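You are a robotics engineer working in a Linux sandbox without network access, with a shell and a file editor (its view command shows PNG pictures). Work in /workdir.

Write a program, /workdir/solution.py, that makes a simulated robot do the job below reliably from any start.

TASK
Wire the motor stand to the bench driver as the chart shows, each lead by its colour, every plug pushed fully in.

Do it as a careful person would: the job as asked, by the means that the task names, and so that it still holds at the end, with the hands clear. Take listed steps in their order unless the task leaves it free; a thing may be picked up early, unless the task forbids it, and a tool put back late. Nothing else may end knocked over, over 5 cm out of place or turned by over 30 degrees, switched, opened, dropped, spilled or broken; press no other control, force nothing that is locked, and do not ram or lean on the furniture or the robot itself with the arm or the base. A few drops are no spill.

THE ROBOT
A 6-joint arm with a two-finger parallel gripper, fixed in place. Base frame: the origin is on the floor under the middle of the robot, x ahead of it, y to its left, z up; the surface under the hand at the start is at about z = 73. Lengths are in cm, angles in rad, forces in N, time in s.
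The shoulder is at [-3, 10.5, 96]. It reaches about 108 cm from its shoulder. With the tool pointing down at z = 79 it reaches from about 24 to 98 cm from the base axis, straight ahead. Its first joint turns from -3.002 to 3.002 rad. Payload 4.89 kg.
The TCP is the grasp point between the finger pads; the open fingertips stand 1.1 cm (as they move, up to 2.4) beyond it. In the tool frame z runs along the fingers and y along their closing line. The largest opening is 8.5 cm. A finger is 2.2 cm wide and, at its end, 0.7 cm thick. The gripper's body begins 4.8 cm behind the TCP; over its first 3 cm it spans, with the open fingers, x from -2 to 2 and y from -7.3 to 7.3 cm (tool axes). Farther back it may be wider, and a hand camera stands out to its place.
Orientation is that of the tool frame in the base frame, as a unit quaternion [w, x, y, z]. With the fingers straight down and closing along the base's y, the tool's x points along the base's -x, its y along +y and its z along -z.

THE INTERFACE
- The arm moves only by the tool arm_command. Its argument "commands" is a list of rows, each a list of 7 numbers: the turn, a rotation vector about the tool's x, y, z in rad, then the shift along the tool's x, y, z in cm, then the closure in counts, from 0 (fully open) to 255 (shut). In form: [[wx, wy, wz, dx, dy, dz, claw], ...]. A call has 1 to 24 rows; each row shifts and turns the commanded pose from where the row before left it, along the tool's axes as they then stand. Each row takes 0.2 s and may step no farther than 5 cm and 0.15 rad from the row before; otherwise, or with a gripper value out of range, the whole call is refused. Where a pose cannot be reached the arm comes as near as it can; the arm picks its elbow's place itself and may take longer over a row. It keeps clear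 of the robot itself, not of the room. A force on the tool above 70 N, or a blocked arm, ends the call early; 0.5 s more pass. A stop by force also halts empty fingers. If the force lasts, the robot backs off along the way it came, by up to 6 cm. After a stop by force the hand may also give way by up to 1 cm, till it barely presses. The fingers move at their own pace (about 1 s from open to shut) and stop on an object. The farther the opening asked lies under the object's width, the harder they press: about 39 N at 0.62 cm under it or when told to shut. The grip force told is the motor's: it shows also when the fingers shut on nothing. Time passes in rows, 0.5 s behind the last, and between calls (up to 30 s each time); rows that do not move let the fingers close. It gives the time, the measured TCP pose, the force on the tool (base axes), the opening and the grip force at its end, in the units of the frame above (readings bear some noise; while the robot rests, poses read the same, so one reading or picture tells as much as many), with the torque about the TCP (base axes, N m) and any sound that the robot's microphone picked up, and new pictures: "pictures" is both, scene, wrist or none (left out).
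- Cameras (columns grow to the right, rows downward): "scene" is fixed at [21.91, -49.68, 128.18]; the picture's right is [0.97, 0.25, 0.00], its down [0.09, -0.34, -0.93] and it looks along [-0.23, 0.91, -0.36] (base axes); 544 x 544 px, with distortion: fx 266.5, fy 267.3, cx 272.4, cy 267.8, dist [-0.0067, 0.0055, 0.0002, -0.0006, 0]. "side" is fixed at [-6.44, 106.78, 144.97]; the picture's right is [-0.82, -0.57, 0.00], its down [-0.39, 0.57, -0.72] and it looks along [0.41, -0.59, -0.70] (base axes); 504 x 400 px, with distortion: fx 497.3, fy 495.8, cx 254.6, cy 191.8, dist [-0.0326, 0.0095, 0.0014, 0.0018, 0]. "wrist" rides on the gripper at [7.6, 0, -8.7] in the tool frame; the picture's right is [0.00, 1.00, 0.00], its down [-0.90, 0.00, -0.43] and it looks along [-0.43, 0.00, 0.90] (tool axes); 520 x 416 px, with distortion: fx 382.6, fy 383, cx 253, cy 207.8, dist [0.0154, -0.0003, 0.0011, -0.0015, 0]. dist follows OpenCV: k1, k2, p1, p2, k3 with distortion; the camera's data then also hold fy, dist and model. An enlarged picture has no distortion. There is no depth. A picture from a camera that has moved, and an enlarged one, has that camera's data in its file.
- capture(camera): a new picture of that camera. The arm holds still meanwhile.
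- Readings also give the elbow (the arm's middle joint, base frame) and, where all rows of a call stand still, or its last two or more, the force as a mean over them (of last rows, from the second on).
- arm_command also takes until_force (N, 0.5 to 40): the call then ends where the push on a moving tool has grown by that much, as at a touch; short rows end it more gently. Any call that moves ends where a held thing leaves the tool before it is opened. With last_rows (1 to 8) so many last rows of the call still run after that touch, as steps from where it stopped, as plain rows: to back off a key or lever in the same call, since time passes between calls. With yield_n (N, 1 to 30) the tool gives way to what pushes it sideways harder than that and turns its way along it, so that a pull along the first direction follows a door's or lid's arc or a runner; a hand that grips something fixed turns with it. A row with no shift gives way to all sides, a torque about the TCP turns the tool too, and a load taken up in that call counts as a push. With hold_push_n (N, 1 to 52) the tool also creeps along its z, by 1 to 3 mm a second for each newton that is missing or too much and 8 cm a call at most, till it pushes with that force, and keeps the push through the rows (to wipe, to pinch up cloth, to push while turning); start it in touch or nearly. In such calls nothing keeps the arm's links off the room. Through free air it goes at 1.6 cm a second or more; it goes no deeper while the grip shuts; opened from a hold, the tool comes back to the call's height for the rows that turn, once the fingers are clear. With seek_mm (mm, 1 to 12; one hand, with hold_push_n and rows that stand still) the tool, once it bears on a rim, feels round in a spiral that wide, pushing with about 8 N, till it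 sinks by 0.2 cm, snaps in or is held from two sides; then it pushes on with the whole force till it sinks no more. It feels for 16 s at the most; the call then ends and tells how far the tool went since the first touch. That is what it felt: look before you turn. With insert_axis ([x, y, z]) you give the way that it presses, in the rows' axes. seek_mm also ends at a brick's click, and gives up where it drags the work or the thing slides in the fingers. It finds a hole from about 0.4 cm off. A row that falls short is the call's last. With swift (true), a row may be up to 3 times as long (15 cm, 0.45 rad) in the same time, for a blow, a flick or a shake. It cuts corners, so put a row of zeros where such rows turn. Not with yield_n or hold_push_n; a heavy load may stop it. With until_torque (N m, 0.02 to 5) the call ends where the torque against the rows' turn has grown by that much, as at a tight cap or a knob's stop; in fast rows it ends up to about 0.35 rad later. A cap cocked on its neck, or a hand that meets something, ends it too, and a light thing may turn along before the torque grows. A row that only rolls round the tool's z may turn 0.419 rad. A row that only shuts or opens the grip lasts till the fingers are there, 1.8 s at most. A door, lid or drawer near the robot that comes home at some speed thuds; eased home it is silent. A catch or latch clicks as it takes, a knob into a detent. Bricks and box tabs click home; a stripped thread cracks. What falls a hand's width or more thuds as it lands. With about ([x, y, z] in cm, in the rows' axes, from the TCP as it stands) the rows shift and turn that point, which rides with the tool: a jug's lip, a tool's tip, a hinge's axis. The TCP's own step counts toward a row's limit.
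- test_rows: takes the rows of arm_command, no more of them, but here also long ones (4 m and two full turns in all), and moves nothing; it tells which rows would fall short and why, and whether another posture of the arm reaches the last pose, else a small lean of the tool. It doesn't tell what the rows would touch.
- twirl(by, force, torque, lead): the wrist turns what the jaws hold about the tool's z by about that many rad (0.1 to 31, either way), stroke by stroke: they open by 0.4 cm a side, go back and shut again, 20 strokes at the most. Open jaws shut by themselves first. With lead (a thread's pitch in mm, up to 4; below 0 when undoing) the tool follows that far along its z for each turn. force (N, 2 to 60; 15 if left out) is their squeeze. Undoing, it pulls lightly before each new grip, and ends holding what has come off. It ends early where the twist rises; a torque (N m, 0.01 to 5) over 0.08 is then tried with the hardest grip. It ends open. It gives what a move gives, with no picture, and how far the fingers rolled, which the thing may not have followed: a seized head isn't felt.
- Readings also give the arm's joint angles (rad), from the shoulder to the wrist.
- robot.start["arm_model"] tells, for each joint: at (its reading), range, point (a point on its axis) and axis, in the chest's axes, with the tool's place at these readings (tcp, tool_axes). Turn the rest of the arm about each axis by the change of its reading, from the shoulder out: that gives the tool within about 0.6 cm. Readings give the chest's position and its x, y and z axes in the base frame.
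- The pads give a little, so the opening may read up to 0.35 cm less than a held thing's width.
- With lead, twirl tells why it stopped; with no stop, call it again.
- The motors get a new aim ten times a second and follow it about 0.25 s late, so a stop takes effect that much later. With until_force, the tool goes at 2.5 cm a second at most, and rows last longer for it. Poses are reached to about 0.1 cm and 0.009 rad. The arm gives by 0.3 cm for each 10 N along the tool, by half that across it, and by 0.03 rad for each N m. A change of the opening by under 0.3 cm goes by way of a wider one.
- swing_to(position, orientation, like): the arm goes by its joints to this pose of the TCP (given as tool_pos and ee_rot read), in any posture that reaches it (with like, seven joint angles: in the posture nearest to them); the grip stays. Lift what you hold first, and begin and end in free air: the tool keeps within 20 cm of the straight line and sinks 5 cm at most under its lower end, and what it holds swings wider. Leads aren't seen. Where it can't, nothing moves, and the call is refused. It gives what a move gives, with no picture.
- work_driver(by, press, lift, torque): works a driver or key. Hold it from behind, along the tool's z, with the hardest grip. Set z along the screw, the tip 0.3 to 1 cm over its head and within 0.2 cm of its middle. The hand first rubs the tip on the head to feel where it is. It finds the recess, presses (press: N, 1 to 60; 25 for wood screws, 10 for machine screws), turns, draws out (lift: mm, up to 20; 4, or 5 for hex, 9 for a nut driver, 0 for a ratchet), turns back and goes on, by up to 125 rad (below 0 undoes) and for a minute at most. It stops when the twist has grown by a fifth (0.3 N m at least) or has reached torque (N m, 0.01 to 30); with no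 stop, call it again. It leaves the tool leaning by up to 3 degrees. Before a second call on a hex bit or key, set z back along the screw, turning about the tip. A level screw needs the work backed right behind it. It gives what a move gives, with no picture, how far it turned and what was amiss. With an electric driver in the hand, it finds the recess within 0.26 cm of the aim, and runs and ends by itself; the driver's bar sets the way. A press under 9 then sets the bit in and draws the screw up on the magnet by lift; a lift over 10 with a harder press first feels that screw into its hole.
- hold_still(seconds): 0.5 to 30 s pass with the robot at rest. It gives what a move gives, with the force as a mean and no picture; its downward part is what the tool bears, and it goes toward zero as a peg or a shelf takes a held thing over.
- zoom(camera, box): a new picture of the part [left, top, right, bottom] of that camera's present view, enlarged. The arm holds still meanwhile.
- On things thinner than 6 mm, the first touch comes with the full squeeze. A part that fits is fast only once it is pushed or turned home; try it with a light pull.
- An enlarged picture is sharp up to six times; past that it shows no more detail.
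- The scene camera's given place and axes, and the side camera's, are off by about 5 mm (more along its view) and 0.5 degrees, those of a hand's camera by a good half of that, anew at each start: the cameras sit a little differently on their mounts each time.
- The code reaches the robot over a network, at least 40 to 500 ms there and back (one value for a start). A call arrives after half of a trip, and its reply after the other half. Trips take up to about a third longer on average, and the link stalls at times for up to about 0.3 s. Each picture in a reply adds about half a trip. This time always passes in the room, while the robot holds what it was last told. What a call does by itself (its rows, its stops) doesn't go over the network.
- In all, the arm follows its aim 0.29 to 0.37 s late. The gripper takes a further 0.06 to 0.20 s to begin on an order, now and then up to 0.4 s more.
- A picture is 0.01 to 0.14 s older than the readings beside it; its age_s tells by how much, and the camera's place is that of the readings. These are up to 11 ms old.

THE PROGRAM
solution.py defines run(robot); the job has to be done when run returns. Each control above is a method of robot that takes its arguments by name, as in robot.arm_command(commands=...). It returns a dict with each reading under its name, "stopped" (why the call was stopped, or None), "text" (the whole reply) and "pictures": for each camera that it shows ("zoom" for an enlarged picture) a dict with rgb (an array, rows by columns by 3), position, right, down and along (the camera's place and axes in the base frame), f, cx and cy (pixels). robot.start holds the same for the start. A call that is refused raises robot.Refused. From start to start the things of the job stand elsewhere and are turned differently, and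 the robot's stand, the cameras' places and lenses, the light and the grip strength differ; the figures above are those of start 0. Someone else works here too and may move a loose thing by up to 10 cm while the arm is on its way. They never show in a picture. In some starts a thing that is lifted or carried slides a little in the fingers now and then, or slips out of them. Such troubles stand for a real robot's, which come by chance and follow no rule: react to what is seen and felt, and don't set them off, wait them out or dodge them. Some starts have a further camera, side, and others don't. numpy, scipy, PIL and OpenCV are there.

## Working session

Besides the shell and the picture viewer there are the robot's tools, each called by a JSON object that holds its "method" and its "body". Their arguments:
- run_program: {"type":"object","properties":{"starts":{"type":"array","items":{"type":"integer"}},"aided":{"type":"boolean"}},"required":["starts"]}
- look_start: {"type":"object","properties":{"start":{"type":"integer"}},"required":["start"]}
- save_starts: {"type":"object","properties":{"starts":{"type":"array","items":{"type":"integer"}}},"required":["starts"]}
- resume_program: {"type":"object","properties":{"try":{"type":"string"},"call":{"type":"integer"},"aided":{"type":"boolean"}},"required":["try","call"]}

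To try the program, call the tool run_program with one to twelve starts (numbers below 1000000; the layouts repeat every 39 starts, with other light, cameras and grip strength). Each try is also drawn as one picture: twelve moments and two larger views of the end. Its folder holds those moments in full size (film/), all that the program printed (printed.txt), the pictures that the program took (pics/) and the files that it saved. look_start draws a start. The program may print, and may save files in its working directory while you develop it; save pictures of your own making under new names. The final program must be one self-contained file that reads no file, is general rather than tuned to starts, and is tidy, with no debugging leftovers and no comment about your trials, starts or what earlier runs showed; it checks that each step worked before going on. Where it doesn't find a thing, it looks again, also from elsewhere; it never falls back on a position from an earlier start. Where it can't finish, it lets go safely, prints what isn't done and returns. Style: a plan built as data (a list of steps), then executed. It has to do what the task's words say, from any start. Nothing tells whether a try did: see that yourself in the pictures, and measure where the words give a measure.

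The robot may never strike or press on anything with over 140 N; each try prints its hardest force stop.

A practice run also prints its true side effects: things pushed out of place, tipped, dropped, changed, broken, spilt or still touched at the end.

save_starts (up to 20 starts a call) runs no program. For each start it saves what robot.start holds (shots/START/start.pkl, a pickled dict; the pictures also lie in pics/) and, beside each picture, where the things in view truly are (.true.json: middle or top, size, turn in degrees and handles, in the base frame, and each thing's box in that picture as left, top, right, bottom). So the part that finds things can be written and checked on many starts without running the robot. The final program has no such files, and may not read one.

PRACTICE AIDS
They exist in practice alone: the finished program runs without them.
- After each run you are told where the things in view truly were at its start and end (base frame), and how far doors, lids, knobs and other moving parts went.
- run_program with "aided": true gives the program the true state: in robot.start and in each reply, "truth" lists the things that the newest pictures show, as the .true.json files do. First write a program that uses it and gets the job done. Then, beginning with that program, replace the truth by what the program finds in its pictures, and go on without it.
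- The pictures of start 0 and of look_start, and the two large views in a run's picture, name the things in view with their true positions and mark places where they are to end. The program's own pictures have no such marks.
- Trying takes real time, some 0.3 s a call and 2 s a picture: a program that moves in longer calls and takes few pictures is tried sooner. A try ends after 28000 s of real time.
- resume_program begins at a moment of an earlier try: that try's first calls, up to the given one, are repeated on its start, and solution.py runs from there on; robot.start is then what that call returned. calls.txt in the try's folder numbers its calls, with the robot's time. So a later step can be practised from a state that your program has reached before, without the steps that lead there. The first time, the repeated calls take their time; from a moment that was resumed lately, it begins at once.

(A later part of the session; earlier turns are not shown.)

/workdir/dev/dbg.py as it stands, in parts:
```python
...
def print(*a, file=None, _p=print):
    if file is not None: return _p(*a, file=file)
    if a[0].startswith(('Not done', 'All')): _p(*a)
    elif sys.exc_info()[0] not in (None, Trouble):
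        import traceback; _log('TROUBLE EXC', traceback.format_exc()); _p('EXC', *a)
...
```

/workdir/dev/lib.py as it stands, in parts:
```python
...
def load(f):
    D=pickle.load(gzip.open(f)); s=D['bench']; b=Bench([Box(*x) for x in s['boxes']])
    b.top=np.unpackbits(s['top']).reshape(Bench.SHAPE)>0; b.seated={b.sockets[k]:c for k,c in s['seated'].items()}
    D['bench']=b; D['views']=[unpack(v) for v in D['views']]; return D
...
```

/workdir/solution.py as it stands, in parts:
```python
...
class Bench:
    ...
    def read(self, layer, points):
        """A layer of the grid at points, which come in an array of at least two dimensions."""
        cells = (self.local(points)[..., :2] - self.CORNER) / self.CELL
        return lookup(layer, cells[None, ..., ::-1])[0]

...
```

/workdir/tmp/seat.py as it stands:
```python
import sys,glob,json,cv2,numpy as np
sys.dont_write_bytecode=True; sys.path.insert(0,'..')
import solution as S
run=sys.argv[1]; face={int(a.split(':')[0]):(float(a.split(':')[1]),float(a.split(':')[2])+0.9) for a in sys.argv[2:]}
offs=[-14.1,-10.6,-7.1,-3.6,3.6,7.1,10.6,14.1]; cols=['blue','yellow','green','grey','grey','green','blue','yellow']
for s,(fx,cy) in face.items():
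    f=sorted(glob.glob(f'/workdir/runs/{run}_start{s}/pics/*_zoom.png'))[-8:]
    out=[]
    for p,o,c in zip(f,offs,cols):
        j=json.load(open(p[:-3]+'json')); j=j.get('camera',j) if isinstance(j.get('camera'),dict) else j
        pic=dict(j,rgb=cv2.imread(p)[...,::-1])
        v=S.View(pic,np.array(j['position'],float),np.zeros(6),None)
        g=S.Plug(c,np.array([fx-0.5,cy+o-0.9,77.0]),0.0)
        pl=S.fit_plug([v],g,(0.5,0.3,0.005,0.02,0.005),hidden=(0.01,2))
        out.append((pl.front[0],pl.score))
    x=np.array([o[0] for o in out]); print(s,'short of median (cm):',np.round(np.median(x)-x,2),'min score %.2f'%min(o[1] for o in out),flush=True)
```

{"method": "run_program", "body": {"starts": [324,325,326,327,328,329,330,331], "aided": false}}

```text
start 324: the program ran to its end; ended at 728 s after 261 calls; force stops 0; side effects: none; picture: runs/033_start324/film.png
truly, at the start (base frame, cm): green lead middle [51.1, 60.8, 73.3]; green plug middle [49.8, 80.6, 73.6], turned -149.0 degrees; green plug middle [52.5, 41.1, 73.6], turned -131.0 degrees; grey lead middle [43.7, 50.3, 73.3]; grey plug middle [44.8, 69.9, 73.6], turned -31.0 degrees; grey plug middle [42.5, 30.6, 73.6], turned -121.0 degrees; yellow lead middle [39.4, 51.9, 73.3]; yellow plug middle [39.6, 71.7, 73.6], turned -91.0 degrees; yellow plug middle [39.2, 32.1, 73.6], turned -126.0 degrees; blue lead middle [34.9, 59.0, 73.3]; blue plug middle [34.6, 78.8, 73.6], turned -18.0 degrees; blue plug middle [35.2, 39.2, 73.6], turned -127.0 degrees; wiring chart middle [74.5, 56.5, 86.3], turned -90.0 degrees; dead battery middle [47.1, 14.0, 74.4], turned -82.0 degrees
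truly, at the end (base frame, cm): green lead middle [43.5, 55.5, 75.2]; green plug middle [53.9, 63.5, 77.0], turned 90.0 degrees; green plug middle [53.9, 49.2, 77.0], turned 90.0 degrees; grey lead middle [43.2, 55.5, 75.0]; grey plug middle [53.7, 60.0, 77.0], turned -109.0 degrees; grey plug middle [53.8, 52.7, 77.0], turned -92.0 degrees; yellow lead middle [45.1, 58.2, 76.0]; yellow plug middle [53.9, 70.5, 77.0], turned -81.0 degrees; yellow plug middle [53.9, 45.8, 77.0], turned -136.0 degrees; blue lead middle [45.1, 54.7, 76.1]; blue plug middle [53.9, 67.0, 77.0], turned 71.0 degrees; blue plug middle [53.9, 42.3, 77.0], turned 124.0 degrees; wiring chart middle [74.5, 56.5, 86.3], turned -90.0 degrees
truly, parts that move: brown spares box right back ear turns from 90 (shut) to 0 (open) degrees: 0 at the start, 0 to 0 on the way, 0 at the end; brown spares box right lid wing turns from 90 (shut) to 0 (open) degrees: 0 at the start, 0 to 0 on the way, 0 at the end; brown spares box right side turns from 90 (shut) to 0 (open) degrees: 0 at the start, 0 to 0 on the way, 0 at the end
All plugs are in.

start 325: the program ran to its end; ended at 694 s after 279 calls; force stops 0; side effects: none; picture: runs/033_start325/film.png
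truly, at the start (base frame, cm): green lead middle [39.8, 57.2, 73.3]; green plug middle [40.8, 76.6, 73.6], turned 21.0 degrees; green plug middle [38.6, 37.8, 73.6], turned 15.0 degrees; grey lead middle [29.6, 59.3, 73.3]; grey plug middle [31.5, 78.9, 73.6], turned -33.0 degrees; grey plug middle [27.7, 39.7, 73.6], turned -123.0 degrees; yellow lead middle [40.2, 47.0, 73.5]; yellow plug middle [34.9, 65.8, 73.6], turned -155.0 degrees; yellow plug middle [41.9, 27.3, 73.6], turned 3.0 degrees; blue lead middle [33.4, 47.6, 73.4]; blue plug middle [37.2, 67.0, 73.7], turned 76.0 degrees; blue plug middle [29.9, 28.2, 73.6], turned -22.0 degrees; white dome middle [42.1, -1.0, 83.6], turned -90.0 degrees; ball robot leaflet middle [64.0, -1.0, 86.3], turned -90.0 degrees; ball robot middle [42.1, -1.0, 79.0], turned -90.0 degrees; dead battery middle [37.1, 14.0, 74.4], turned -82.0 degrees
truly, at the end (base frame, cm): green lead middle [34.6, 56.4, 74.9]; green plug middle [43.9, 63.5, 77.0], turned 90.0 degrees; green plug middle [43.9, 49.2, 77.0], turned -90.0 degrees; grey lead middle [33.1, 56.9, 75.3]; grey plug middle [43.8, 60.0, 77.0], turned 90.0 degrees; grey plug middle [43.8, 52.7, 77.0], turned -24.0 degrees; yellow lead middle [35.4, 58.0, 75.1]; yellow plug middle [43.9, 70.5, 77.0], turned 90.0 degrees; yellow plug middle [43.9, 45.8, 77.0], turned 90.0 degrees; blue lead middle [35.1, 54.8, 76.1]; blue plug middle [43.9, 67.0, 77.0], turned -90.0 degrees; blue plug middle [43.9, 42.2, 77.0], turned -34.0 degrees; wiring chart middle [64.5, 56.5, 86.3], turned -90.0 degrees
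All plugs are in.

start 326: the program ran to its end; ended at 605 s after 238 calls; force stops 0; side effects: none; picture: runs/033_start326/film.png
truly, at the start (base frame, cm): green lead middle [40.5, 49.2, 73.4]; green plug middle [42.1, 68.9, 73.6], turned -17.0 degrees; green plug middle [38.8, 29.5, 73.6], turned -134.0 degrees; grey lead middle [39.4, 50.4, 73.3]; grey plug middle [34.6, 69.5, 73.6], turned 1.0 degrees; grey plug middle [44.1, 31.3, 73.6], turned -122.0 degrees; yellow lead middle [30.8, 47.7, 73.3]; yellow plug middle [27.1, 67.1, 73.6], turned -79.0 degrees; yellow plug middle [34.6, 28.2, 73.6], turned -115.0 degrees; blue lead middle [24.5, 52.7, 73.3]; blue plug middle [23.1, 72.5, 73.6], turned -15.0 degrees; blue plug middle [25.9, 33.0, 73.6], turned -123.0 degrees; dead battery middle [37.1, 14.0, 74.4], turned -82.0 degrees; wiring chart middle [64.4, 56.5, 86.3], turned -90.0 degrees; white dome middle [42.1, -1.0, 83.6], turned -90.0 degrees; ball robot middle [42.1, -1.0, 79.0], turned -90.0 degrees
truly, at the end (base frame, cm): green lead middle [33.6, 55.6, 74.9]; green plug middle [43.9, 63.5, 77.0], turned 90.0 degrees; green plug middle [43.9, 49.3, 77.0], turned -101.0 degrees; grey lead middle [33.0, 55.0, 75.8]; grey plug middle [43.8, 60.0, 77.0], turned 90.0 degrees; grey plug middle [43.8, 52.8, 77.0], turned 83.0 degrees; yellow lead middle [35.2, 58.0, 76.3]; yellow plug middle [43.8, 70.5, 77.0], turned 93.0 degrees; yellow plug middle [43.9, 45.8, 77.0], turned 152.0 degrees; blue lead middle [35.2, 55.0, 75.7]; blue plug middle [43.8, 67.0, 77.0], turned 74.0 degrees; blue plug middle [43.9, 42.3, 77.0], turned 172.0 degrees; wiring chart middle [64.4, 56.5, 86.3], turned -90.0 degrees
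truly, parts that move: brown spares box right back ear turns from 90 (shut) to 0 (open) degrees: 0 at the start, 0 to 0 on the way, 0 at the end; brown spares box right side turns from 90 (shut) to 0 (open) degrees: 0 at the start, 0 to 0 on the way, 0 at the end; brown spares box right lid wing turns from 90 (shut) to 0 (open) degrees: 0 at the start, 0 to 0 on the way, 0 at the end; brown spares box right front ear turns from 90 (shut) to 0 (open) degrees: -0 at the start, -0 to -0 on the way, -0 at the end
All plugs are in.

start 327: the program ran to its end; ended at 642 s after 240 calls; force stops 0; side effects: none; picture: runs/033_start327/film.png
truly, at the start (base frame, cm): green lead middle [40.8, 51.3, 73.5]; green plug middle [31.6, 68.6, 73.6], turned -160.0 degrees; green plug middle [44.2, 32.3, 73.6], turned 17.0 degrees; grey lead middle [39.3, 50.1, 73.7]; grey plug middle [41.9, 69.6, 73.6], turned 171.0 degrees; grey plug middle [39.0, 30.5, 73.6], turned 7.0 degrees; yellow lead middle [34.9, 58.3, 73.3]; yellow plug middle [39.7, 77.5, 73.6], turned -145.0 degrees; yellow plug middle [29.6, 39.3, 73.6], turned -64.0 degrees; blue lead middle [28.1, 62.5, 73.3]; blue plug middle [30.9, 82.1, 73.6], turned -27.0 degrees; blue plug middle [25.3, 42.9, 73.6], turned -136.0 degrees
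truly, at the end (base frame, cm): green lead middle [33.4, 56.2, 75.4]; green plug middle [43.9, 63.5, 77.0], turned -90.0 degrees; green plug middle [43.9, 49.2, 77.0], turned -108.0 degrees; grey lead middle [33.0, 56.8, 75.4]; grey plug middle [43.8, 60.0, 77.0], turned 90.0 degrees; grey plug middle [43.8, 52.7, 77.0], turned 90.0 degrees; yellow lead middle [35.5, 58.1, 75.0]; yellow plug middle [43.9, 70.5, 77.0], turned -90.0 degrees; yellow plug middle [43.9, 45.7, 77.0], turned -81.0 degrees; blue lead middle [35.1, 54.8, 76.3]; blue plug middle [43.9, 67.0, 77.0], turned 61.0 degrees; blue plug middle [43.9, 42.2, 77.0], turned -61.0 degrees; wiring chart middle [64.4, 55.8, 86.3], turned -89.0 degrees
truly, parts that move: brown spares box right back ear turns from 90 (shut) to 0 (open) degrees: 0 at the start, 0 to 0 on the way, 0 at the end; brown spares box right lid wing turns from 90 (shut) to 0 (open) degrees: 0 at the start, 0 to 0 on the way, 0 at the end; brown spares box right side turns from 90 (shut) to 0 (open) degrees: 0 at the start, 0 to 0 on the way, 0 at the end
All plugs are in.

start 328: the program ran to its end; ended at 751 s after 267 calls; force stops 0; side effects: none; picture: runs/033_start328/film.png
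truly, at the start (base frame, cm): green lead middle [43.1, 52.2, 73.3]; green plug middle [41.1, 71.9, 73.6], turned -147.0 degrees; green plug middle [45.2, 32.5, 73.6], turned -128.0 degrees; grey lead middle [32.8, 61.0, 73.3]; grey plug middle [30.6, 80.6, 73.6], turned -21.0 degrees; grey plug middle [35.1, 41.4, 73.6], turned -111.0 degrees; yellow lead middle [30.7, 46.6, 73.3]; yellow plug middle [27.1, 66.1, 73.6], turned -80.0 degrees; yellow plug middle [34.2, 27.2, 73.6], turned -115.0 degrees; blue lead middle [26.9, 54.7, 73.3]; blue plug middle [25.6, 74.4, 73.6], turned -15.0 degrees; blue plug middle [28.3, 34.9, 73.6], turned -124.0 degrees
truly, at the end (base frame, cm): green lead middle [33.5, 56.2, 74.9]; green plug middle [43.9, 63.5, 77.0], turned 90.0 degrees; green plug middle [43.9, 49.3, 77.0], turned 17.0 degrees; grey lead middle [33.1, 57.1, 75.1]; grey plug middle [43.8, 60.0, 77.0], turned 103.0 degrees; grey plug middle [43.8, 52.8, 77.0], turned 42.0 degrees; yellow lead middle [35.1, 58.1, 75.9]; yellow plug middle [43.9, 70.5, 77.0], turned -7.0 degrees; yellow plug middle [43.9, 45.8, 77.0], turned 0.0 degrees; blue lead middle [35.1, 54.8, 76.1]; blue plug middle [43.9, 67.0, 77.0], turned -46.0 degrees; blue plug middle [43.9, 42.3, 77.0], turned 41.0 degrees; wiring chart middle [64.4, 56.5, 86.3], turned -90.0 degrees
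truly, parts that move: brown spares box right back ear turns from 90 (shut) to 0 (open) degrees: 0 at the start, 0 to 0 on the way, 0 at the end; brown spares box right lid wing turns from 90 (shut) to 0 (open) degrees: 0 at the start, 0 to 0 on the way, 0 at the end; brown spares box right side turns from 90 (shut) to 0 (open) degrees: 0 at the start, 0 to 0 on the way, 0 at the end
bring the loose plugs into the open: the plug slipped out
All plugs are in.

start 329: the program ran to its end; ended at 654 s after 258 calls; force stops 0; side effects: none; picture: runs/033_start329/film.png
truly, at the start (base frame, cm): green lead middle [41.8, 61.2, 73.3]; green plug middle [41.3, 81.0, 73.6], turned -151.0 degrees; green plug middle [42.2, 41.4, 73.6], turned -133.0 degrees; grey lead middle [36.4, 60.6, 73.3]; grey plug middle [37.8, 80.3, 73.6], turned -32.0 degrees; grey plug middle [35.0, 41.0, 73.6], turned -121.0 degrees; yellow lead middle [29.2, 56.7, 73.3]; yellow plug middle [29.5, 76.5, 73.6], turned -91.0 degrees; yellow plug middle [28.9, 36.9, 73.6], turned -126.0 degrees; blue lead middle [25.8, 62.2, 73.3]; blue plug middle [26.5, 82.0, 73.6], turned -21.0 degrees; blue plug middle [25.2, 42.4, 73.6], turned -130.0 degrees
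truly, at the end (base frame, cm): green lead middle [33.6, 55.6, 74.9]; green plug middle [43.9, 63.5, 77.0], turned 90.0 degrees; green plug middle [43.9, 49.2, 77.0], turned 3.0 degrees; grey lead middle [33.1, 57.1, 75.0]; grey plug middle [43.8, 60.0, 77.0], turned -97.0 degrees; grey plug middle [43.8, 52.7, 77.0], turned 55.0 degrees; yellow lead middle [35.2, 58.2, 75.9]; yellow plug middle [43.9, 70.5, 77.0], turned -85.0 degrees; yellow plug middle [43.9, 45.7, 77.0], turned 82.0 degrees; blue lead middle [35.1, 54.7, 75.9]; blue plug middle [43.9, 67.0, 77.0], turned -110.0 degrees; blue plug middle [43.9, 42.2, 77.0], turned -29.0 degrees; wiring chart middle [64.5, 56.5, 86.3], turned -90.0 degrees
truly, parts that move: brown spares box right back ear turns from 90 (shut) to 0 (open) degrees: 0 at the start, 0 to 0 on the way, 0 at the end; brown spares box right lid wing turns from 90 (shut) to 0 (open) degrees: 0 at the start, 0 to 0 on the way, 0 at the end; brown spares box right side turns from 90 (shut) to 0 (open) degrees: 0 at the start, 0 to 0 on the way, 0 at the end
All plugs are in.

start 330: the program ran to its end; ended at 828 s after 275 calls; force stops 0; side effects: none; picture: runs/033_start330/film.png
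truly, at the start (base frame, cm): green lead middle [46.2, 62.1, 73.3]; green plug middle [45.5, 81.8, 73.6], turned -151.0 degrees; green plug middle [46.9, 42.3, 73.6], turned -132.0 degrees; grey lead middle [35.2, 55.7, 73.3]; grey plug middle [33.5, 75.4, 73.6], turned -23.0 degrees; grey plug middle [36.9, 36.1, 73.6], turned -112.0 degrees; yellow lead middle [44.9, 44.1, 73.3]; yellow plug middle [40.9, 63.5, 73.6], turned -79.0 degrees; yellow plug middle [48.9, 24.7, 73.6], turned -114.0 degrees; blue lead middle [30.3, 55.0, 73.3]; blue plug middle [27.9, 74.6, 73.6], turned -12.0 degrees; blue plug middle [32.8, 35.3, 73.6], turned -120.0 degrees
truly, at the end (base frame, cm): green lead middle [39.2, 55.6, 75.4]; green plug middle [48.9, 63.5, 77.0], turned 84.0 degrees; green plug middle [48.9, 49.2, 77.0], turned 90.0 degrees; grey lead middle [37.9, 56.9, 75.7]; grey plug middle [48.8, 60.0, 77.0], turned 97.0 degrees; grey plug middle [48.8, 52.7, 77.0], turned 90.0 degrees; yellow lead middle [40.7, 57.9, 74.7]; yellow plug middle [48.9, 70.5, 77.0], turned 76.0 degrees; yellow plug middle [48.9, 45.8, 77.0], turned 124.0 degrees; blue lead middle [40.0, 54.9, 75.7]; blue plug middle [48.8, 67.0, 77.0], turned 65.0 degrees; blue plug middle [48.9, 42.3, 77.0], turned -40.0 degrees; wiring chart middle [69.4, 55.5, 86.3], turned -90.0 degrees
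truly, parts that move: brown spares box right back ear turns from 90 (shut) to 0 (open) degrees: 0 at the start, 0 to 0 on the way, 0 at the end; brown spares box right lid wing turns from 90 (shut) to 0 (open) degrees: 0 at the start, 0 to 0 on the way, 0 at the end; brown spares box right side turns from 90 (shut) to 0 (open) degrees: 0 at the start, 0 to 0 on the way, 0 at the end; brown spares box right front ear turns from 90 (shut) to 0 (open) degrees: -0 at the start, -0 to -0 on the way, -0 at the end
All plugs are in.

start 331: the program ran to its end; ended at 683 s after 260 calls; force stops 0; side effects: none; picture: runs/033_start331/film.png
truly, at the start (base frame, cm): green lead middle [40.9, 57.4, 73.3]; green plug middle [40.0, 77.2, 73.6], turned -150.0 degrees; green plug middle [41.7, 37.6, 73.6], turned -132.0 degrees; grey lead middle [32.9, 58.7, 73.3]; grey plug middle [32.6, 78.3, 73.6], turned -5.0 degrees; grey plug middle [32.9, 39.0, 73.6], turned 89.0 degrees; yellow lead middle [28.5, 57.2, 73.3]; yellow plug middle [29.0, 76.3, 73.6], turned 18.0 degrees; yellow plug middle [28.2, 38.2, 73.6], turned 18.0 degrees; blue lead middle [31.3, 48.4, 73.4]; blue plug middle [24.8, 67.1, 73.6], turned 96.0 degrees; blue plug middle [37.3, 29.5, 73.6], turned 2.0 degrees; white dome middle [42.1, -1.0, 83.6], turned -90.0 degrees; dead battery middle [37.1, 14.0, 74.4], turned -82.0 degrees; ball robot middle [42.1, -1.0, 79.0], turned -90.0 degrees; ball robot leaflet middle [64.0, -1.0, 86.3], turned -90.0 degrees
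truly, at the end (base frame, cm): green lead middle [33.6, 56.2, 74.8]; green plug middle [43.9, 63.5, 77.0], turned 90.0 degrees; green plug middle [43.9, 49.2, 77.0], turned 81.0 degrees; grey lead middle [33.0, 57.1, 75.2]; grey plug middle [43.8, 60.0, 77.0], turned 134.0 degrees; grey plug middle [43.8, 52.7, 77.0], turned -46.0 degrees; yellow lead middle [35.3, 57.8, 75.6]; yellow plug middle [43.9, 70.5, 77.0], turned 73.0 degrees; yellow plug middle [43.9, 45.8, 77.0], turned -83.0 degrees; blue lead middle [35.3, 54.5, 75.8]; blue plug middle [43.9, 67.0, 77.0], turned -90.0 degrees; blue plug middle [43.9, 42.3, 77.0], turned -90.0 degrees; wiring chart middle [64.5, 56.5, 86.3], turned -90.0 degrees
truly, parts that move: brown spares box right lid wing turns from 90 (shut) to 0 (open) degrees: 0 at the start, 0 to 0 on the way, 0 at the end; brown spares box lid turns from 90 (shut) to 0 (open) degrees: -0 at the start, -0 to -0 on the way, -0 at the end; brown spares box lid flap turns from 90 (shut) to 0 (open) degrees: 0 at the start, 0 to 0 on the way, 0 at the end
All plugs are in.
```

{"method": "run_program", "body": {"starts": [332,333,334,335,336,337,338], "aided": false}}

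```text
start 332: the program ran to its end; ended at 555 s after 225 calls; force stops 0; side effects: none; picture: runs/034_start332/film.png
truly, at the start (base frame, cm): green lead middle [49.4, 50.2, 73.3]; green plug middle [49.4, 69.9, 73.6], turned -174.0 degrees; green plug middle [49.4, 30.4, 73.6], turned 174.0 degrees; grey lead middle [48.9, 49.6, 73.5]; grey plug middle [43.4, 68.4, 73.6], turned 103.0 degrees; grey plug middle [53.3, 30.7, 73.6], turned -163.0 degrees; yellow lead middle [45.8, 62.3, 73.3]; yellow plug middle [50.8, 81.4, 73.6], turned 140.0 degrees; yellow plug middle [40.7, 43.2, 73.6], turned 140.0 degrees; blue lead middle [34.8, 52.9, 73.3]; blue plug middle [36.9, 72.6, 73.6], turned -25.0 degrees; blue plug middle [32.7, 33.2, 73.6], turned -134.0 degrees; dead battery middle [47.1, 14.0, 74.4], turned -82.0 degrees
truly, at the end (base frame, cm): green lead middle [43.9, 56.8, 74.9]; green plug middle [53.9, 63.5, 77.0], turned -88.0 degrees; green plug middle [53.9, 49.3, 77.0], turned 90.0 degrees; grey lead middle [43.6, 54.1, 75.9]; grey plug middle [53.8, 60.0, 77.0], turned 76.0 degrees; grey plug middle [53.8, 52.7, 77.0], turned -22.0 degrees; yellow lead middle [45.2, 58.2, 75.5]; yellow plug middle [53.9, 70.5, 77.0], turned -86.0 degrees; yellow plug middle [53.9, 45.8, 77.0], turned 90.0 degrees; blue lead middle [45.0, 54.8, 76.9]; blue plug middle [53.9, 67.0, 77.0], turned 61.0 degrees; blue plug middle [53.9, 42.3, 77.0], turned 148.0 degrees; wiring chart middle [74.1, 57.0, 86.3], turned -88.0 degrees
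truly, parts that move: brown spares box right back ear turns from 90 (shut) to 0 (open) degrees: 0 at the start, 0 to 0 on the way, 0 at the end; brown spares box right side turns from 90 (shut) to 0 (open) degrees: 0 at the start, 0 to 0 on the way, 0 at the end
All plugs are in.

start 333: the program ran to its end; ended at 712 s after 244 calls; force stops 0; side effects: none; picture: runs/034_start333/film.png
truly, at the start (base frame, cm): green lead middle [43.0, 46.5, 73.3]; green plug middle [43.4, 66.3, 73.6], turned -177.0 degrees; green plug middle [44.6, 26.8, 73.6], turned -125.0 degrees; grey lead middle [40.3, 54.4, 73.3]; grey plug middle [41.0, 74.1, 73.6], turned -45.0 degrees; grey plug middle [39.8, 34.7, 73.6], turned -111.0 degrees; yellow lead middle [34.1, 45.6, 73.3]; yellow plug middle [31.5, 65.2, 73.6], turned -83.0 degrees; yellow plug middle [36.7, 26.0, 73.6], turned -118.0 degrees; blue lead middle [26.9, 56.8, 73.3]; blue plug middle [30.5, 76.3, 73.6], turned -29.0 degrees; blue plug middle [23.3, 37.4, 73.6], turned -138.0 degrees; wiring chart middle [64.5, 51.5, 86.3], turned -90.0 degrees
truly, at the end (base frame, cm): green lead middle [33.6, 52.6, 75.2]; green plug middle [43.9, 58.5, 77.0], turned 88.0 degrees; green plug middle [43.9, 44.2, 77.0], turned 90.0 degrees; grey lead middle [32.9, 52.0, 75.5]; grey plug middle [43.7, 55.0, 77.0], turned -135.0 degrees; grey plug middle [43.8, 47.7, 77.0], turned 90.0 degrees; yellow lead middle [35.2, 52.8, 75.9]; yellow plug middle [43.9, 65.5, 77.0], turned 86.0 degrees; yellow plug middle [43.9, 40.8, 77.0], turned 74.0 degrees; blue lead middle [35.1, 49.9, 76.2]; blue plug middle [43.9, 62.0, 77.0], turned 77.0 degrees; blue plug middle [43.9, 37.2, 77.0], turned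 -12.0 degrees; wiring chart middle [64.5, 51.5, 86.3], turned -90.0 degrees
All plugs are in.

start 334: the program ran to its end; ended at 835 s after 301 calls; force stops 0; side effects: none; picture: runs/034_start334/film.png
truly, at the start (base frame, cm): green lead middle [50.3, 42.5, 73.3]; green plug middle [50.0, 62.3, 73.6], turned -63.0 degrees; green plug middle [49.7, 22.6, 73.6], turned -8.0 degrees; grey lead middle [44.7, 45.0, 73.3]; grey plug middle [46.3, 64.6, 73.6], turned -97.0 degrees; grey plug middle [43.1, 25.3, 73.6], turned -117.0 degrees; yellow lead middle [48.9, 34.2, 73.3]; yellow plug middle [46.4, 53.8, 73.6], turned -95.0 degrees; yellow plug middle [52.4, 14.6, 73.6], turned -125.0 degrees; blue lead middle [32.9, 40.5, 73.3]; blue plug middle [32.5, 60.3, 73.6], turned -18.0 degrees; blue plug middle [33.3, 20.7, 73.6], turned -126.0 degrees; wiring chart middle [74.5, 46.5, 86.3], turned -90.0 degrees
truly, at the end (base frame, cm): green lead middle [43.4, 46.3, 75.2]; green plug middle [53.9, 53.5, 77.0], turned -111.0 degrees; green plug middle [53.9, 39.3, 77.0], turned 90.0 degrees; grey lead middle [43.3, 45.2, 75.5]; grey plug middle [53.8, 50.0, 77.0], turned 90.0 degrees; grey plug middle [53.8, 42.7, 77.0], turned 87.0 degrees; yellow lead middle [45.3, 48.2, 75.5]; yellow plug middle [53.9, 60.5, 77.0], turned 90.0 degrees; yellow plug middle [53.9, 35.8, 77.0], turned 90.0 degrees; blue lead middle [45.1, 44.8, 76.5]; blue plug middle [53.9, 57.0, 77.0], turned 143.0 degrees; blue plug middle [53.9, 32.2, 77.0], turned -19.0 degrees; wiring chart middle [74.5, 46.5, 86.3], turned -90.0 degrees
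truly, parts that move: brown spares box right back ear turns from 90 (shut) to 0 (open) degrees: 0 at the start, 0 to 0 on the way, 0 at the end; brown spares box right lid wing turns from 90 (shut) to 0 (open) degrees: 0 at the start, 0 to 0 on the way, 0 at the end; brown spares box right side turns from 90 (shut) to 0 (open) degrees: 0 at the start, 0 to 0 on the way, 0 at the end; brown spares box right front ear turns from 90 (shut) to 0 (open) degrees: -0 at the start, -0 to -0 on the way, -0 at the end
All plugs are in.

start 335: the program ran to its end; ended at 849 s after 302 calls; force stops 0; side effects: none; picture: runs/034_start335/film.png
truly, at the start (base frame, cm): green lead middle [41.2, 56.0, 73.3]; green plug middle [42.2, 75.8, 73.6], turned -161.0 degrees; green plug middle [40.2, 36.3, 73.6], turned -146.0 degrees; grey lead middle [33.2, 56.0, 73.3]; grey plug middle [32.8, 74.9, 73.6], turned 163.0 degrees; grey plug middle [35.3, 36.8, 73.6], turned 175.0 degrees; yellow lead middle [34.9, 59.3, 73.4]; yellow plug middle [39.2, 78.6, 73.6], turned -12.0 degrees; yellow plug middle [30.9, 39.9, 73.6], turned 165.0 degrees; blue lead middle [37.2, 44.5, 73.3]; blue plug middle [33.7, 64.0, 73.6], turned 106.0 degrees; blue plug middle [38.9, 24.8, 73.6], turned -163.0 degrees; white dome middle [42.1, -1.0, 83.6], turned -90.0 degrees; dead battery middle [37.1, 14.0, 74.4], turned -82.0 degrees; ball robot middle [42.1, -1.0, 79.0], turned -90.0 degrees; ball robot leaflet middle [64.0, -1.0, 86.3], turned -90.0 degrees
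truly, at the end (base frame, cm): green lead middle [34.6, 54.2, 75.7]; green plug middle [43.9, 63.5, 77.0], turned 124.0 degrees; green plug middle [43.9, 49.3, 77.0], turned -122.0 degrees; grey lead middle [33.4, 55.8, 75.3]; grey plug middle [43.8, 60.0, 77.0], turned 90.0 degrees; grey plug middle [43.8, 52.7, 77.0], turned 51.0 degrees; yellow lead middle [35.1, 58.4, 75.8]; yellow plug middle [43.8, 70.5, 77.0], turned 103.0 degrees; yellow plug middle [43.9, 45.8, 77.0], turned 90.0 degrees; blue lead middle [36.1, 55.0, 74.7]; blue plug middle [43.9, 67.0, 77.0], turned -90.0 degrees; blue plug middle [43.9, 42.2, 77.0], turned -90.0 degrees; wiring chart middle [64.5, 56.5, 86.3], turned -90.0 degrees
truly, parts that move: brown spares box right back ear turns from 90 (shut) to 0 (open) degrees: 0 at the start, 0 to 0 on the way, 0 at the end; brown spares box right side turns from 90 (shut) to 0 (open) degrees: 0 at the start, 0 to 0 on the way, 0 at the end; brown spares box right lid wing turns from 90 (shut) to 0 (open) degrees: 0 at the start, 0 to 0 on the way, 0 at the end
wire driver U to stand B with the yellow lead: stand B is empty
All plugs are in.

start 336: the program ran to its end; ended at 646 s after 249 calls; force stops 0; side effects: none; picture: runs/034_start336/film.png
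truly, at the start (base frame, cm): green lead middle [34.8, 56.8, 73.5]; green plug middle [37.4, 76.2, 73.6], turned -20.0 degrees; green plug middle [37.1, 37.4, 73.6], turned -167.0 degrees; grey lead middle [32.4, 61.9, 73.3]; grey plug middle [30.6, 81.5, 73.6], turned -37.0 degrees; grey plug middle [34.2, 42.3, 73.6], turned -101.0 degrees; yellow lead middle [30.0, 55.0, 73.3]; yellow plug middle [28.9, 74.8, 73.6], turned -121.0 degrees; yellow plug middle [31.0, 35.3, 73.6], turned -134.0 degrees; blue lead middle [37.9, 48.9, 73.3]; blue plug middle [40.4, 68.5, 73.6], turned 5.0 degrees; blue plug middle [34.7, 29.4, 73.6], turned -17.0 degrees; wiring chart middle [64.5, 56.5, 86.3], turned -90.0 degrees
truly, at the end (base frame, cm): green lead middle [33.7, 56.1, 74.9]; green plug middle [43.9, 63.5, 77.0], turned 90.0 degrees; green plug middle [43.9, 49.2, 77.0], turned -92.0 degrees; grey lead middle [34.0, 55.6, 75.8]; grey plug middle [43.8, 60.0, 77.0], turned 147.0 degrees; grey plug middle [43.8, 52.7, 77.0], turned 90.0 degrees; yellow lead middle [35.3, 57.4, 75.8]; yellow plug middle [43.9, 70.5, 77.0], turned -112.0 degrees; yellow plug middle [43.9, 45.8, 77.0], turned -90.0 degrees; blue lead middle [35.1, 54.4, 76.0]; blue plug middle [43.9, 67.0, 77.0], turned -89.0 degrees; blue plug middle [43.9, 42.3, 77.0], turned -90.0 degrees; wiring chart middle [64.5, 56.5, 86.3], turned -90.0 degrees
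truly, parts that move: brown spares box right back ear turns from 90 (shut) to 0 (open) degrees: 0 at the start, 0 to 0 on the way, 0 at the end; brown spares box right side turns from 90 (shut) to 0 (open) degrees: 0 at the start, 0 to 0 on the way, 0 at the end; brown spares box right lid wing turns from 90 (shut) to 0 (open) degrees: 0 at the start, 0 to 0 on the way, 0 at the end
All plugs are in.

start 337: the program ran to its end; ended at 592 s after 262 calls; force stops 0; side effects: none; picture: runs/034_start337/film.png
truly, at the start (base frame, cm): green lead middle [40.4, 57.7, 73.3]; green plug middle [42.2, 77.4, 73.6], turned -158.0 degrees; green plug middle [38.6, 38.0, 73.6], turned -140.0 degrees; grey lead middle [34.3, 54.6, 73.3]; grey plug middle [33.9, 74.3, 73.6], turned -27.0 degrees; grey plug middle [34.7, 34.9, 73.6], turned -116.0 degrees; yellow lead middle [30.3, 51.9, 73.3]; yellow plug middle [30.5, 71.7, 73.6], turned -91.0 degrees; yellow plug middle [30.0, 32.1, 73.6], turned -126.0 degrees; blue lead middle [25.6, 55.4, 73.3]; blue plug middle [26.6, 75.2, 73.6], turned -22.0 degrees; blue plug middle [24.7, 35.6, 73.6], turned -130.0 degrees
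truly, at the end (base frame, cm): green lead middle [33.9, 53.2, 75.2]; green plug middle [43.9, 58.5, 77.0], turned 58.0 degrees; green plug middle [43.9, 44.3, 77.0], turned 90.0 degrees; grey lead middle [33.1, 52.1, 75.1]; grey plug middle [43.8, 55.0, 77.0], turned 95.0 degrees; grey plug middle [43.8, 47.7, 77.0], turned 67.0 degrees; yellow lead middle [35.1, 53.1, 76.1]; yellow plug middle [43.9, 65.5, 77.0], turned 49.0 degrees; yellow plug middle [43.9, 40.8, 77.0], turned 163.0 degrees; blue lead middle [35.1, 49.8, 76.2]; blue plug middle [43.9, 62.0, 77.0], turned -92.0 degrees; blue plug middle [43.9, 37.3, 77.0], turned -3.0 degrees; wiring chart middle [64.5, 51.5, 86.3], turned -90.0 degrees
truly, parts that move: brown spares box right lid wing turns from 90 (shut) to 0 (open) degrees: 0 at the start, 0 to 0 on the way, 0 at the end; brown spares box lid turns from 90 (shut) to 0 (open) degrees: -0 at the start, -0 to -0 on the way, -0 at the end; brown spares box lid flap turns from 90 (shut) to 0 (open) degrees: 0 at the start, 0 to 0 on the way, 0 at the end
All plugs are in.

start 338: the program ran to its end; ended at 797 s after 294 calls; force stops 0; side effects: none; picture: runs/034_start338/film.png
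truly, at the start (base frame, cm): green lead middle [42.5, 70.2, 73.4]; green plug middle [41.9, 90.0, 73.6], turned 166.0 degrees; green plug middle [42.6, 50.5, 73.6], turned 3.0 degrees; grey lead middle [47.9, 58.2, 73.3]; grey plug middle [46.7, 77.9, 73.6], turned -114.0 degrees; grey plug middle [50.0, 38.6, 73.6], turned -35.0 degrees; yellow lead middle [40.4, 71.5, 73.3]; yellow plug middle [46.4, 90.4, 73.6], turned -64.0 degrees; yellow plug middle [34.4, 52.7, 73.6], turned -126.0 degrees; blue lead middle [28.7, 63.0, 73.3]; blue plug middle [29.8, 82.7, 73.6], turned -22.0 degrees; blue plug middle [27.5, 43.2, 73.6], turned -131.0 degrees
truly, at the end (base frame, cm): green lead middle [38.7, 65.6, 75.2]; green plug middle [48.9, 59.2, 77.0], turned -90.0 degrees; green plug middle [48.9, 73.5, 77.0], turned -102.0 degrees; grey lead middle [38.3, 67.1, 75.1]; grey plug middle [48.8, 62.7, 77.0], turned 90.0 degrees; grey plug middle [48.8, 70.0, 77.0], turned 90.0 degrees; yellow lead middle [40.1, 68.4, 75.8]; yellow plug middle [48.9, 55.8, 77.0], turned 89.0 degrees; yellow plug middle [48.9, 80.5, 77.0], turned 90.0 degrees; blue lead middle [40.1, 64.9, 76.1]; blue plug middle [48.9, 77.0, 77.0], turned 82.0 degrees; blue plug middle [48.9, 52.2, 77.0], turned 155.0 degrees; wiring chart middle [69.5, 66.5, 86.3], turned -90.0 degrees
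truly, parts that move: brown spares box right back ear turns from 90 (shut) to 0 (open) degrees: 0 at the start, 0 to 0 on the way, 0 at the end; brown spares box right side turns from 90 (shut) to 0 (open) degrees: 0 at the start, 0 to 0 on the way, 0 at the end; brown spares box right lid wing turns from 90 (shut) to 0 (open) degrees: 0 at the start, 0 to 0 on the way, 0 at the end
All plugs are in.
```

```bash
cd /workdir/tmp; (timeout 280 python3 seat.py 033 324:55:56.35 325:45:56.35 326:45:56.35 327:45:56.35 328:45:56.35 329:45:56.35 330:50:56.35 331:45:56.35 &  timeout 280 python3 seat.py 034 332:55:56.35 333:45:51.35 334:55:46.35 335:45:56.35 336:45:56.35 337:45:51.35 338:50:66.35; wait) | sort
python3 - <<'E'
import glob,json,cv2,numpy as np
f=sorted(glob.glob('/workdir/runs/034_start335/pics/*_zoom.json'))
P=[np.array(json.load(open(x))['position']) for x in f]
# the three looks at stand B (y = 45.8) from about 22 cm above it
k=[i for i in range(len(f)-10) if abs(P[i][1]-45.8)<0.6 and 97<P[i][2]<100 and 40<P[i][0]<42.5]
print(k,[f[i][-13:] for i in k])
i=k[0]
ims=[]
for j in range(i-2,i+6):
    im=cv2.resize(cv2.imread(f[j][:-4]+'png'),(360,288)); cv2.putText(im,f[j][-13:-10],(5,22),0,0.7,(0,0,255),2); ims.append(im)
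cv2.imwrite('e335.png',np.vstack([np.hstack(ims[:4]),np.hstack(ims[4:])]))
E
```

```text
324 short of median (cm): [ 0.01 -0.06  0.03 -0.02  0.03 -0.07 -0.01  0.02] min score 0.48
325 short of median (cm): [-0.    0.   -0.    0.02  0.02 -0.01 -0.    0.02] min score 0.43
326 short of median (cm): [-0.01 -0.   -0.02  0.   -0.01  0.01  0.01  0.01] min score 0.45
327 short of median (cm): [ 0.   -0.02 -0.    0.04 -0.   -0.03  0.    0.  ] min score 0.46
328 short of median (cm): [ 0.   -0.   -0.   -0.   -0.    0.01  0.01  0.01] min score 0.47
329 short of median (cm): [-0.   -0.02  0.    0.05  0.05  0.01 -0.01 -0.01] min score 0.40
330 short of median (cm): [ 0.   -0.01 -0.02  0.   -0.03 -0.    0.02  0.01] min score 0.46
331 short of median (cm): [-0.01 -0.04 -0.03  0.05  0.06 -0.    0.02  0.  ] min score 0.43
332 short of median (cm): [ 0.   -0.    0.02 -0.02 -0.01  0.07  0.04 -0.  ] min score 0.41
333 short of median (cm): [-0.02  0.   -0.    0.    0.02 -0.01  0.01 -0.01] min score 0.40
334 short of median (cm): [ 0.    0.   -0.    0.01 -0.01 -0.02  0.   -0.  ] min score 0.47
335 short of median (cm): [-0.02 -0.01 -0.01  0.02  0.01  0.05 -0.02  0.09] min score 0.42
336 short of median (cm): [ 0.01 -0.01  0.02 -0.01  0.01  0.02 -0.01 -0.01] min score 0.50
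337 short of median (cm): [ 0.27  0.03  0.03  0.01 -0.01 -0.02 -0.02 -0.02] min score 0.04
338 short of median (cm): [-0.   -0.05 -0.01  0.06  0.06  0.02  0.   -0.02] min score 0.38
[43, 51] ['237_zoom.json', '267_zoom.json']
```

View /workdir/tmp/e335.png

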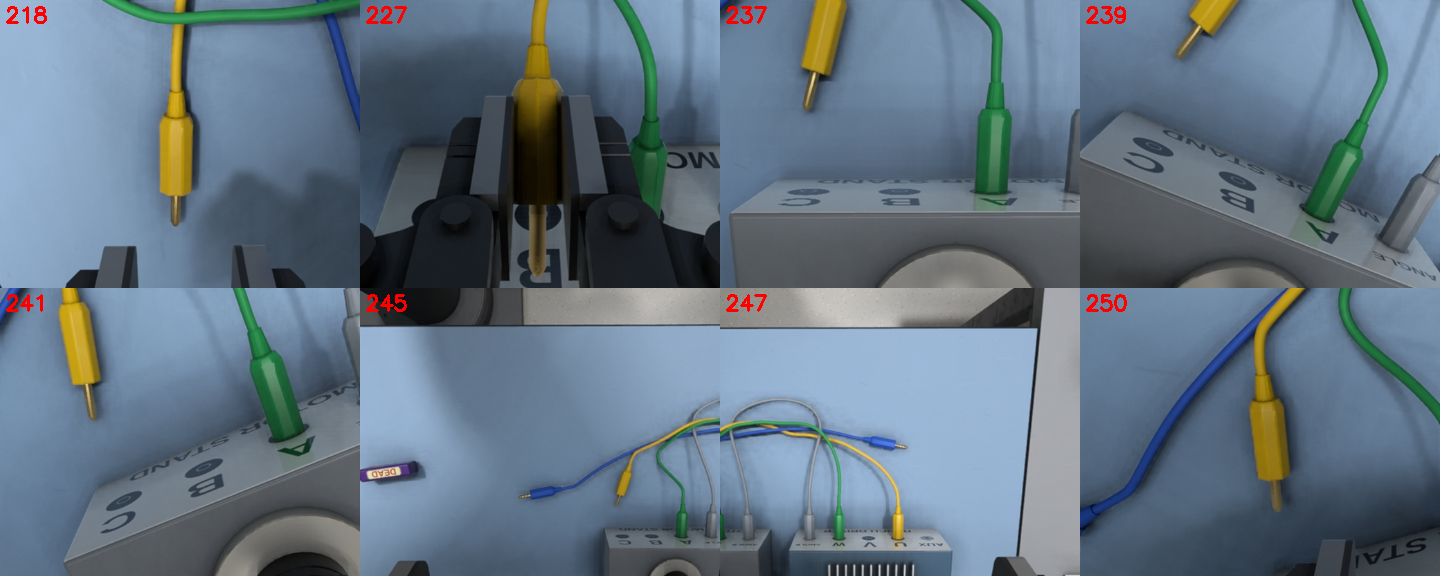

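View /workdir/runs/033_start328/film.png

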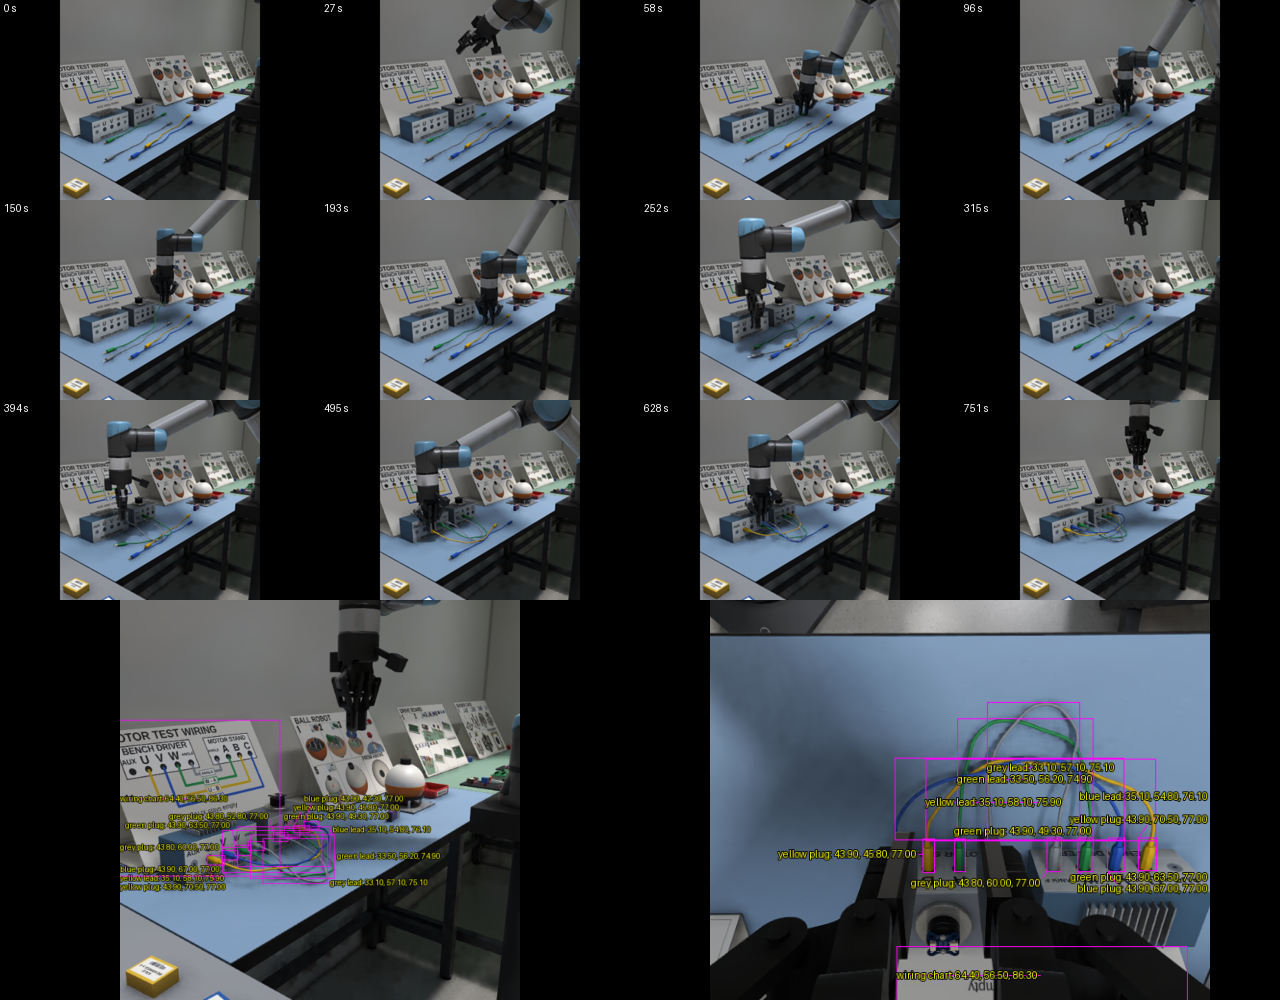

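```bash
cd /workdir/tmp; python3 - <<'E'
import glob,json
for x in sorted(glob.glob('/workdir/runs/034_start337/pics/*_zoom.json'))[-12:]: print(x[-13:-10], json.load(open(x))['position'])
E
python3 - <<'E'
s=open('/workdir/tmp/seat.py').read()
s=s.replace("""[-8:]
""","""
    Y=[json.load(open(p[:-3]+'json'))['position'][1] for p in f]
    f=[p for k,p in enumerate(f) if k==len(f)-1 or abs(Y[k]-Y[k+1])>0.5][-8:]
""")
open('/workdir/tmp/seat.py','w').write(s)
E
python3 seat.py 034 337:45:51.35
cd /workdir; for r in 029_start300 032_start312 033_start324 034_start338; do cmp solution.py runs/$r/solution.py && echo same as $r; done; grep -nE "open\(|truth|pickle|imread|imwrite|44\.55" solution.py; cat runs/0{29,32,33,34}_*/printed.txt | sort | uniq -c
```

```text
284 [41.0, 44.28, 98.71]
287 [41.14, 47.76, 98.8]
289 [41.04, 55.08, 98.89]
291 [41.1, 58.48, 98.95]
292 [41.1, 58.48, 98.95]
294 [41.17, 61.99, 98.75]
295 [41.17, 61.99, 98.75]
296 [41.17, 61.99, 98.75]
298 [41.06, 65.55, 98.8]
299 [41.06, 65.55, 98.8]
300 [41.06, 65.55, 98.8]
301 [41.06, 65.55, 98.8]
337 short of median (cm): [ 0.01 -0.02 -0.    0.01  0.01 -0.02 -0.    0.  ] min score 0.42
same as 029_start300
same as 032_start312
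same as 033_start324
same as 034_start338
     39 All plugs are in.
      1 bring the loose plugs into the open: the plug slipped out
      1 wire driver U to stand B with the yellow lead: stand B is empty
      1 wire driver U to stand B with the yellow lead: the fingers land on something
      1 wire driver W to stand A with the green lead: the green plug is not free
```

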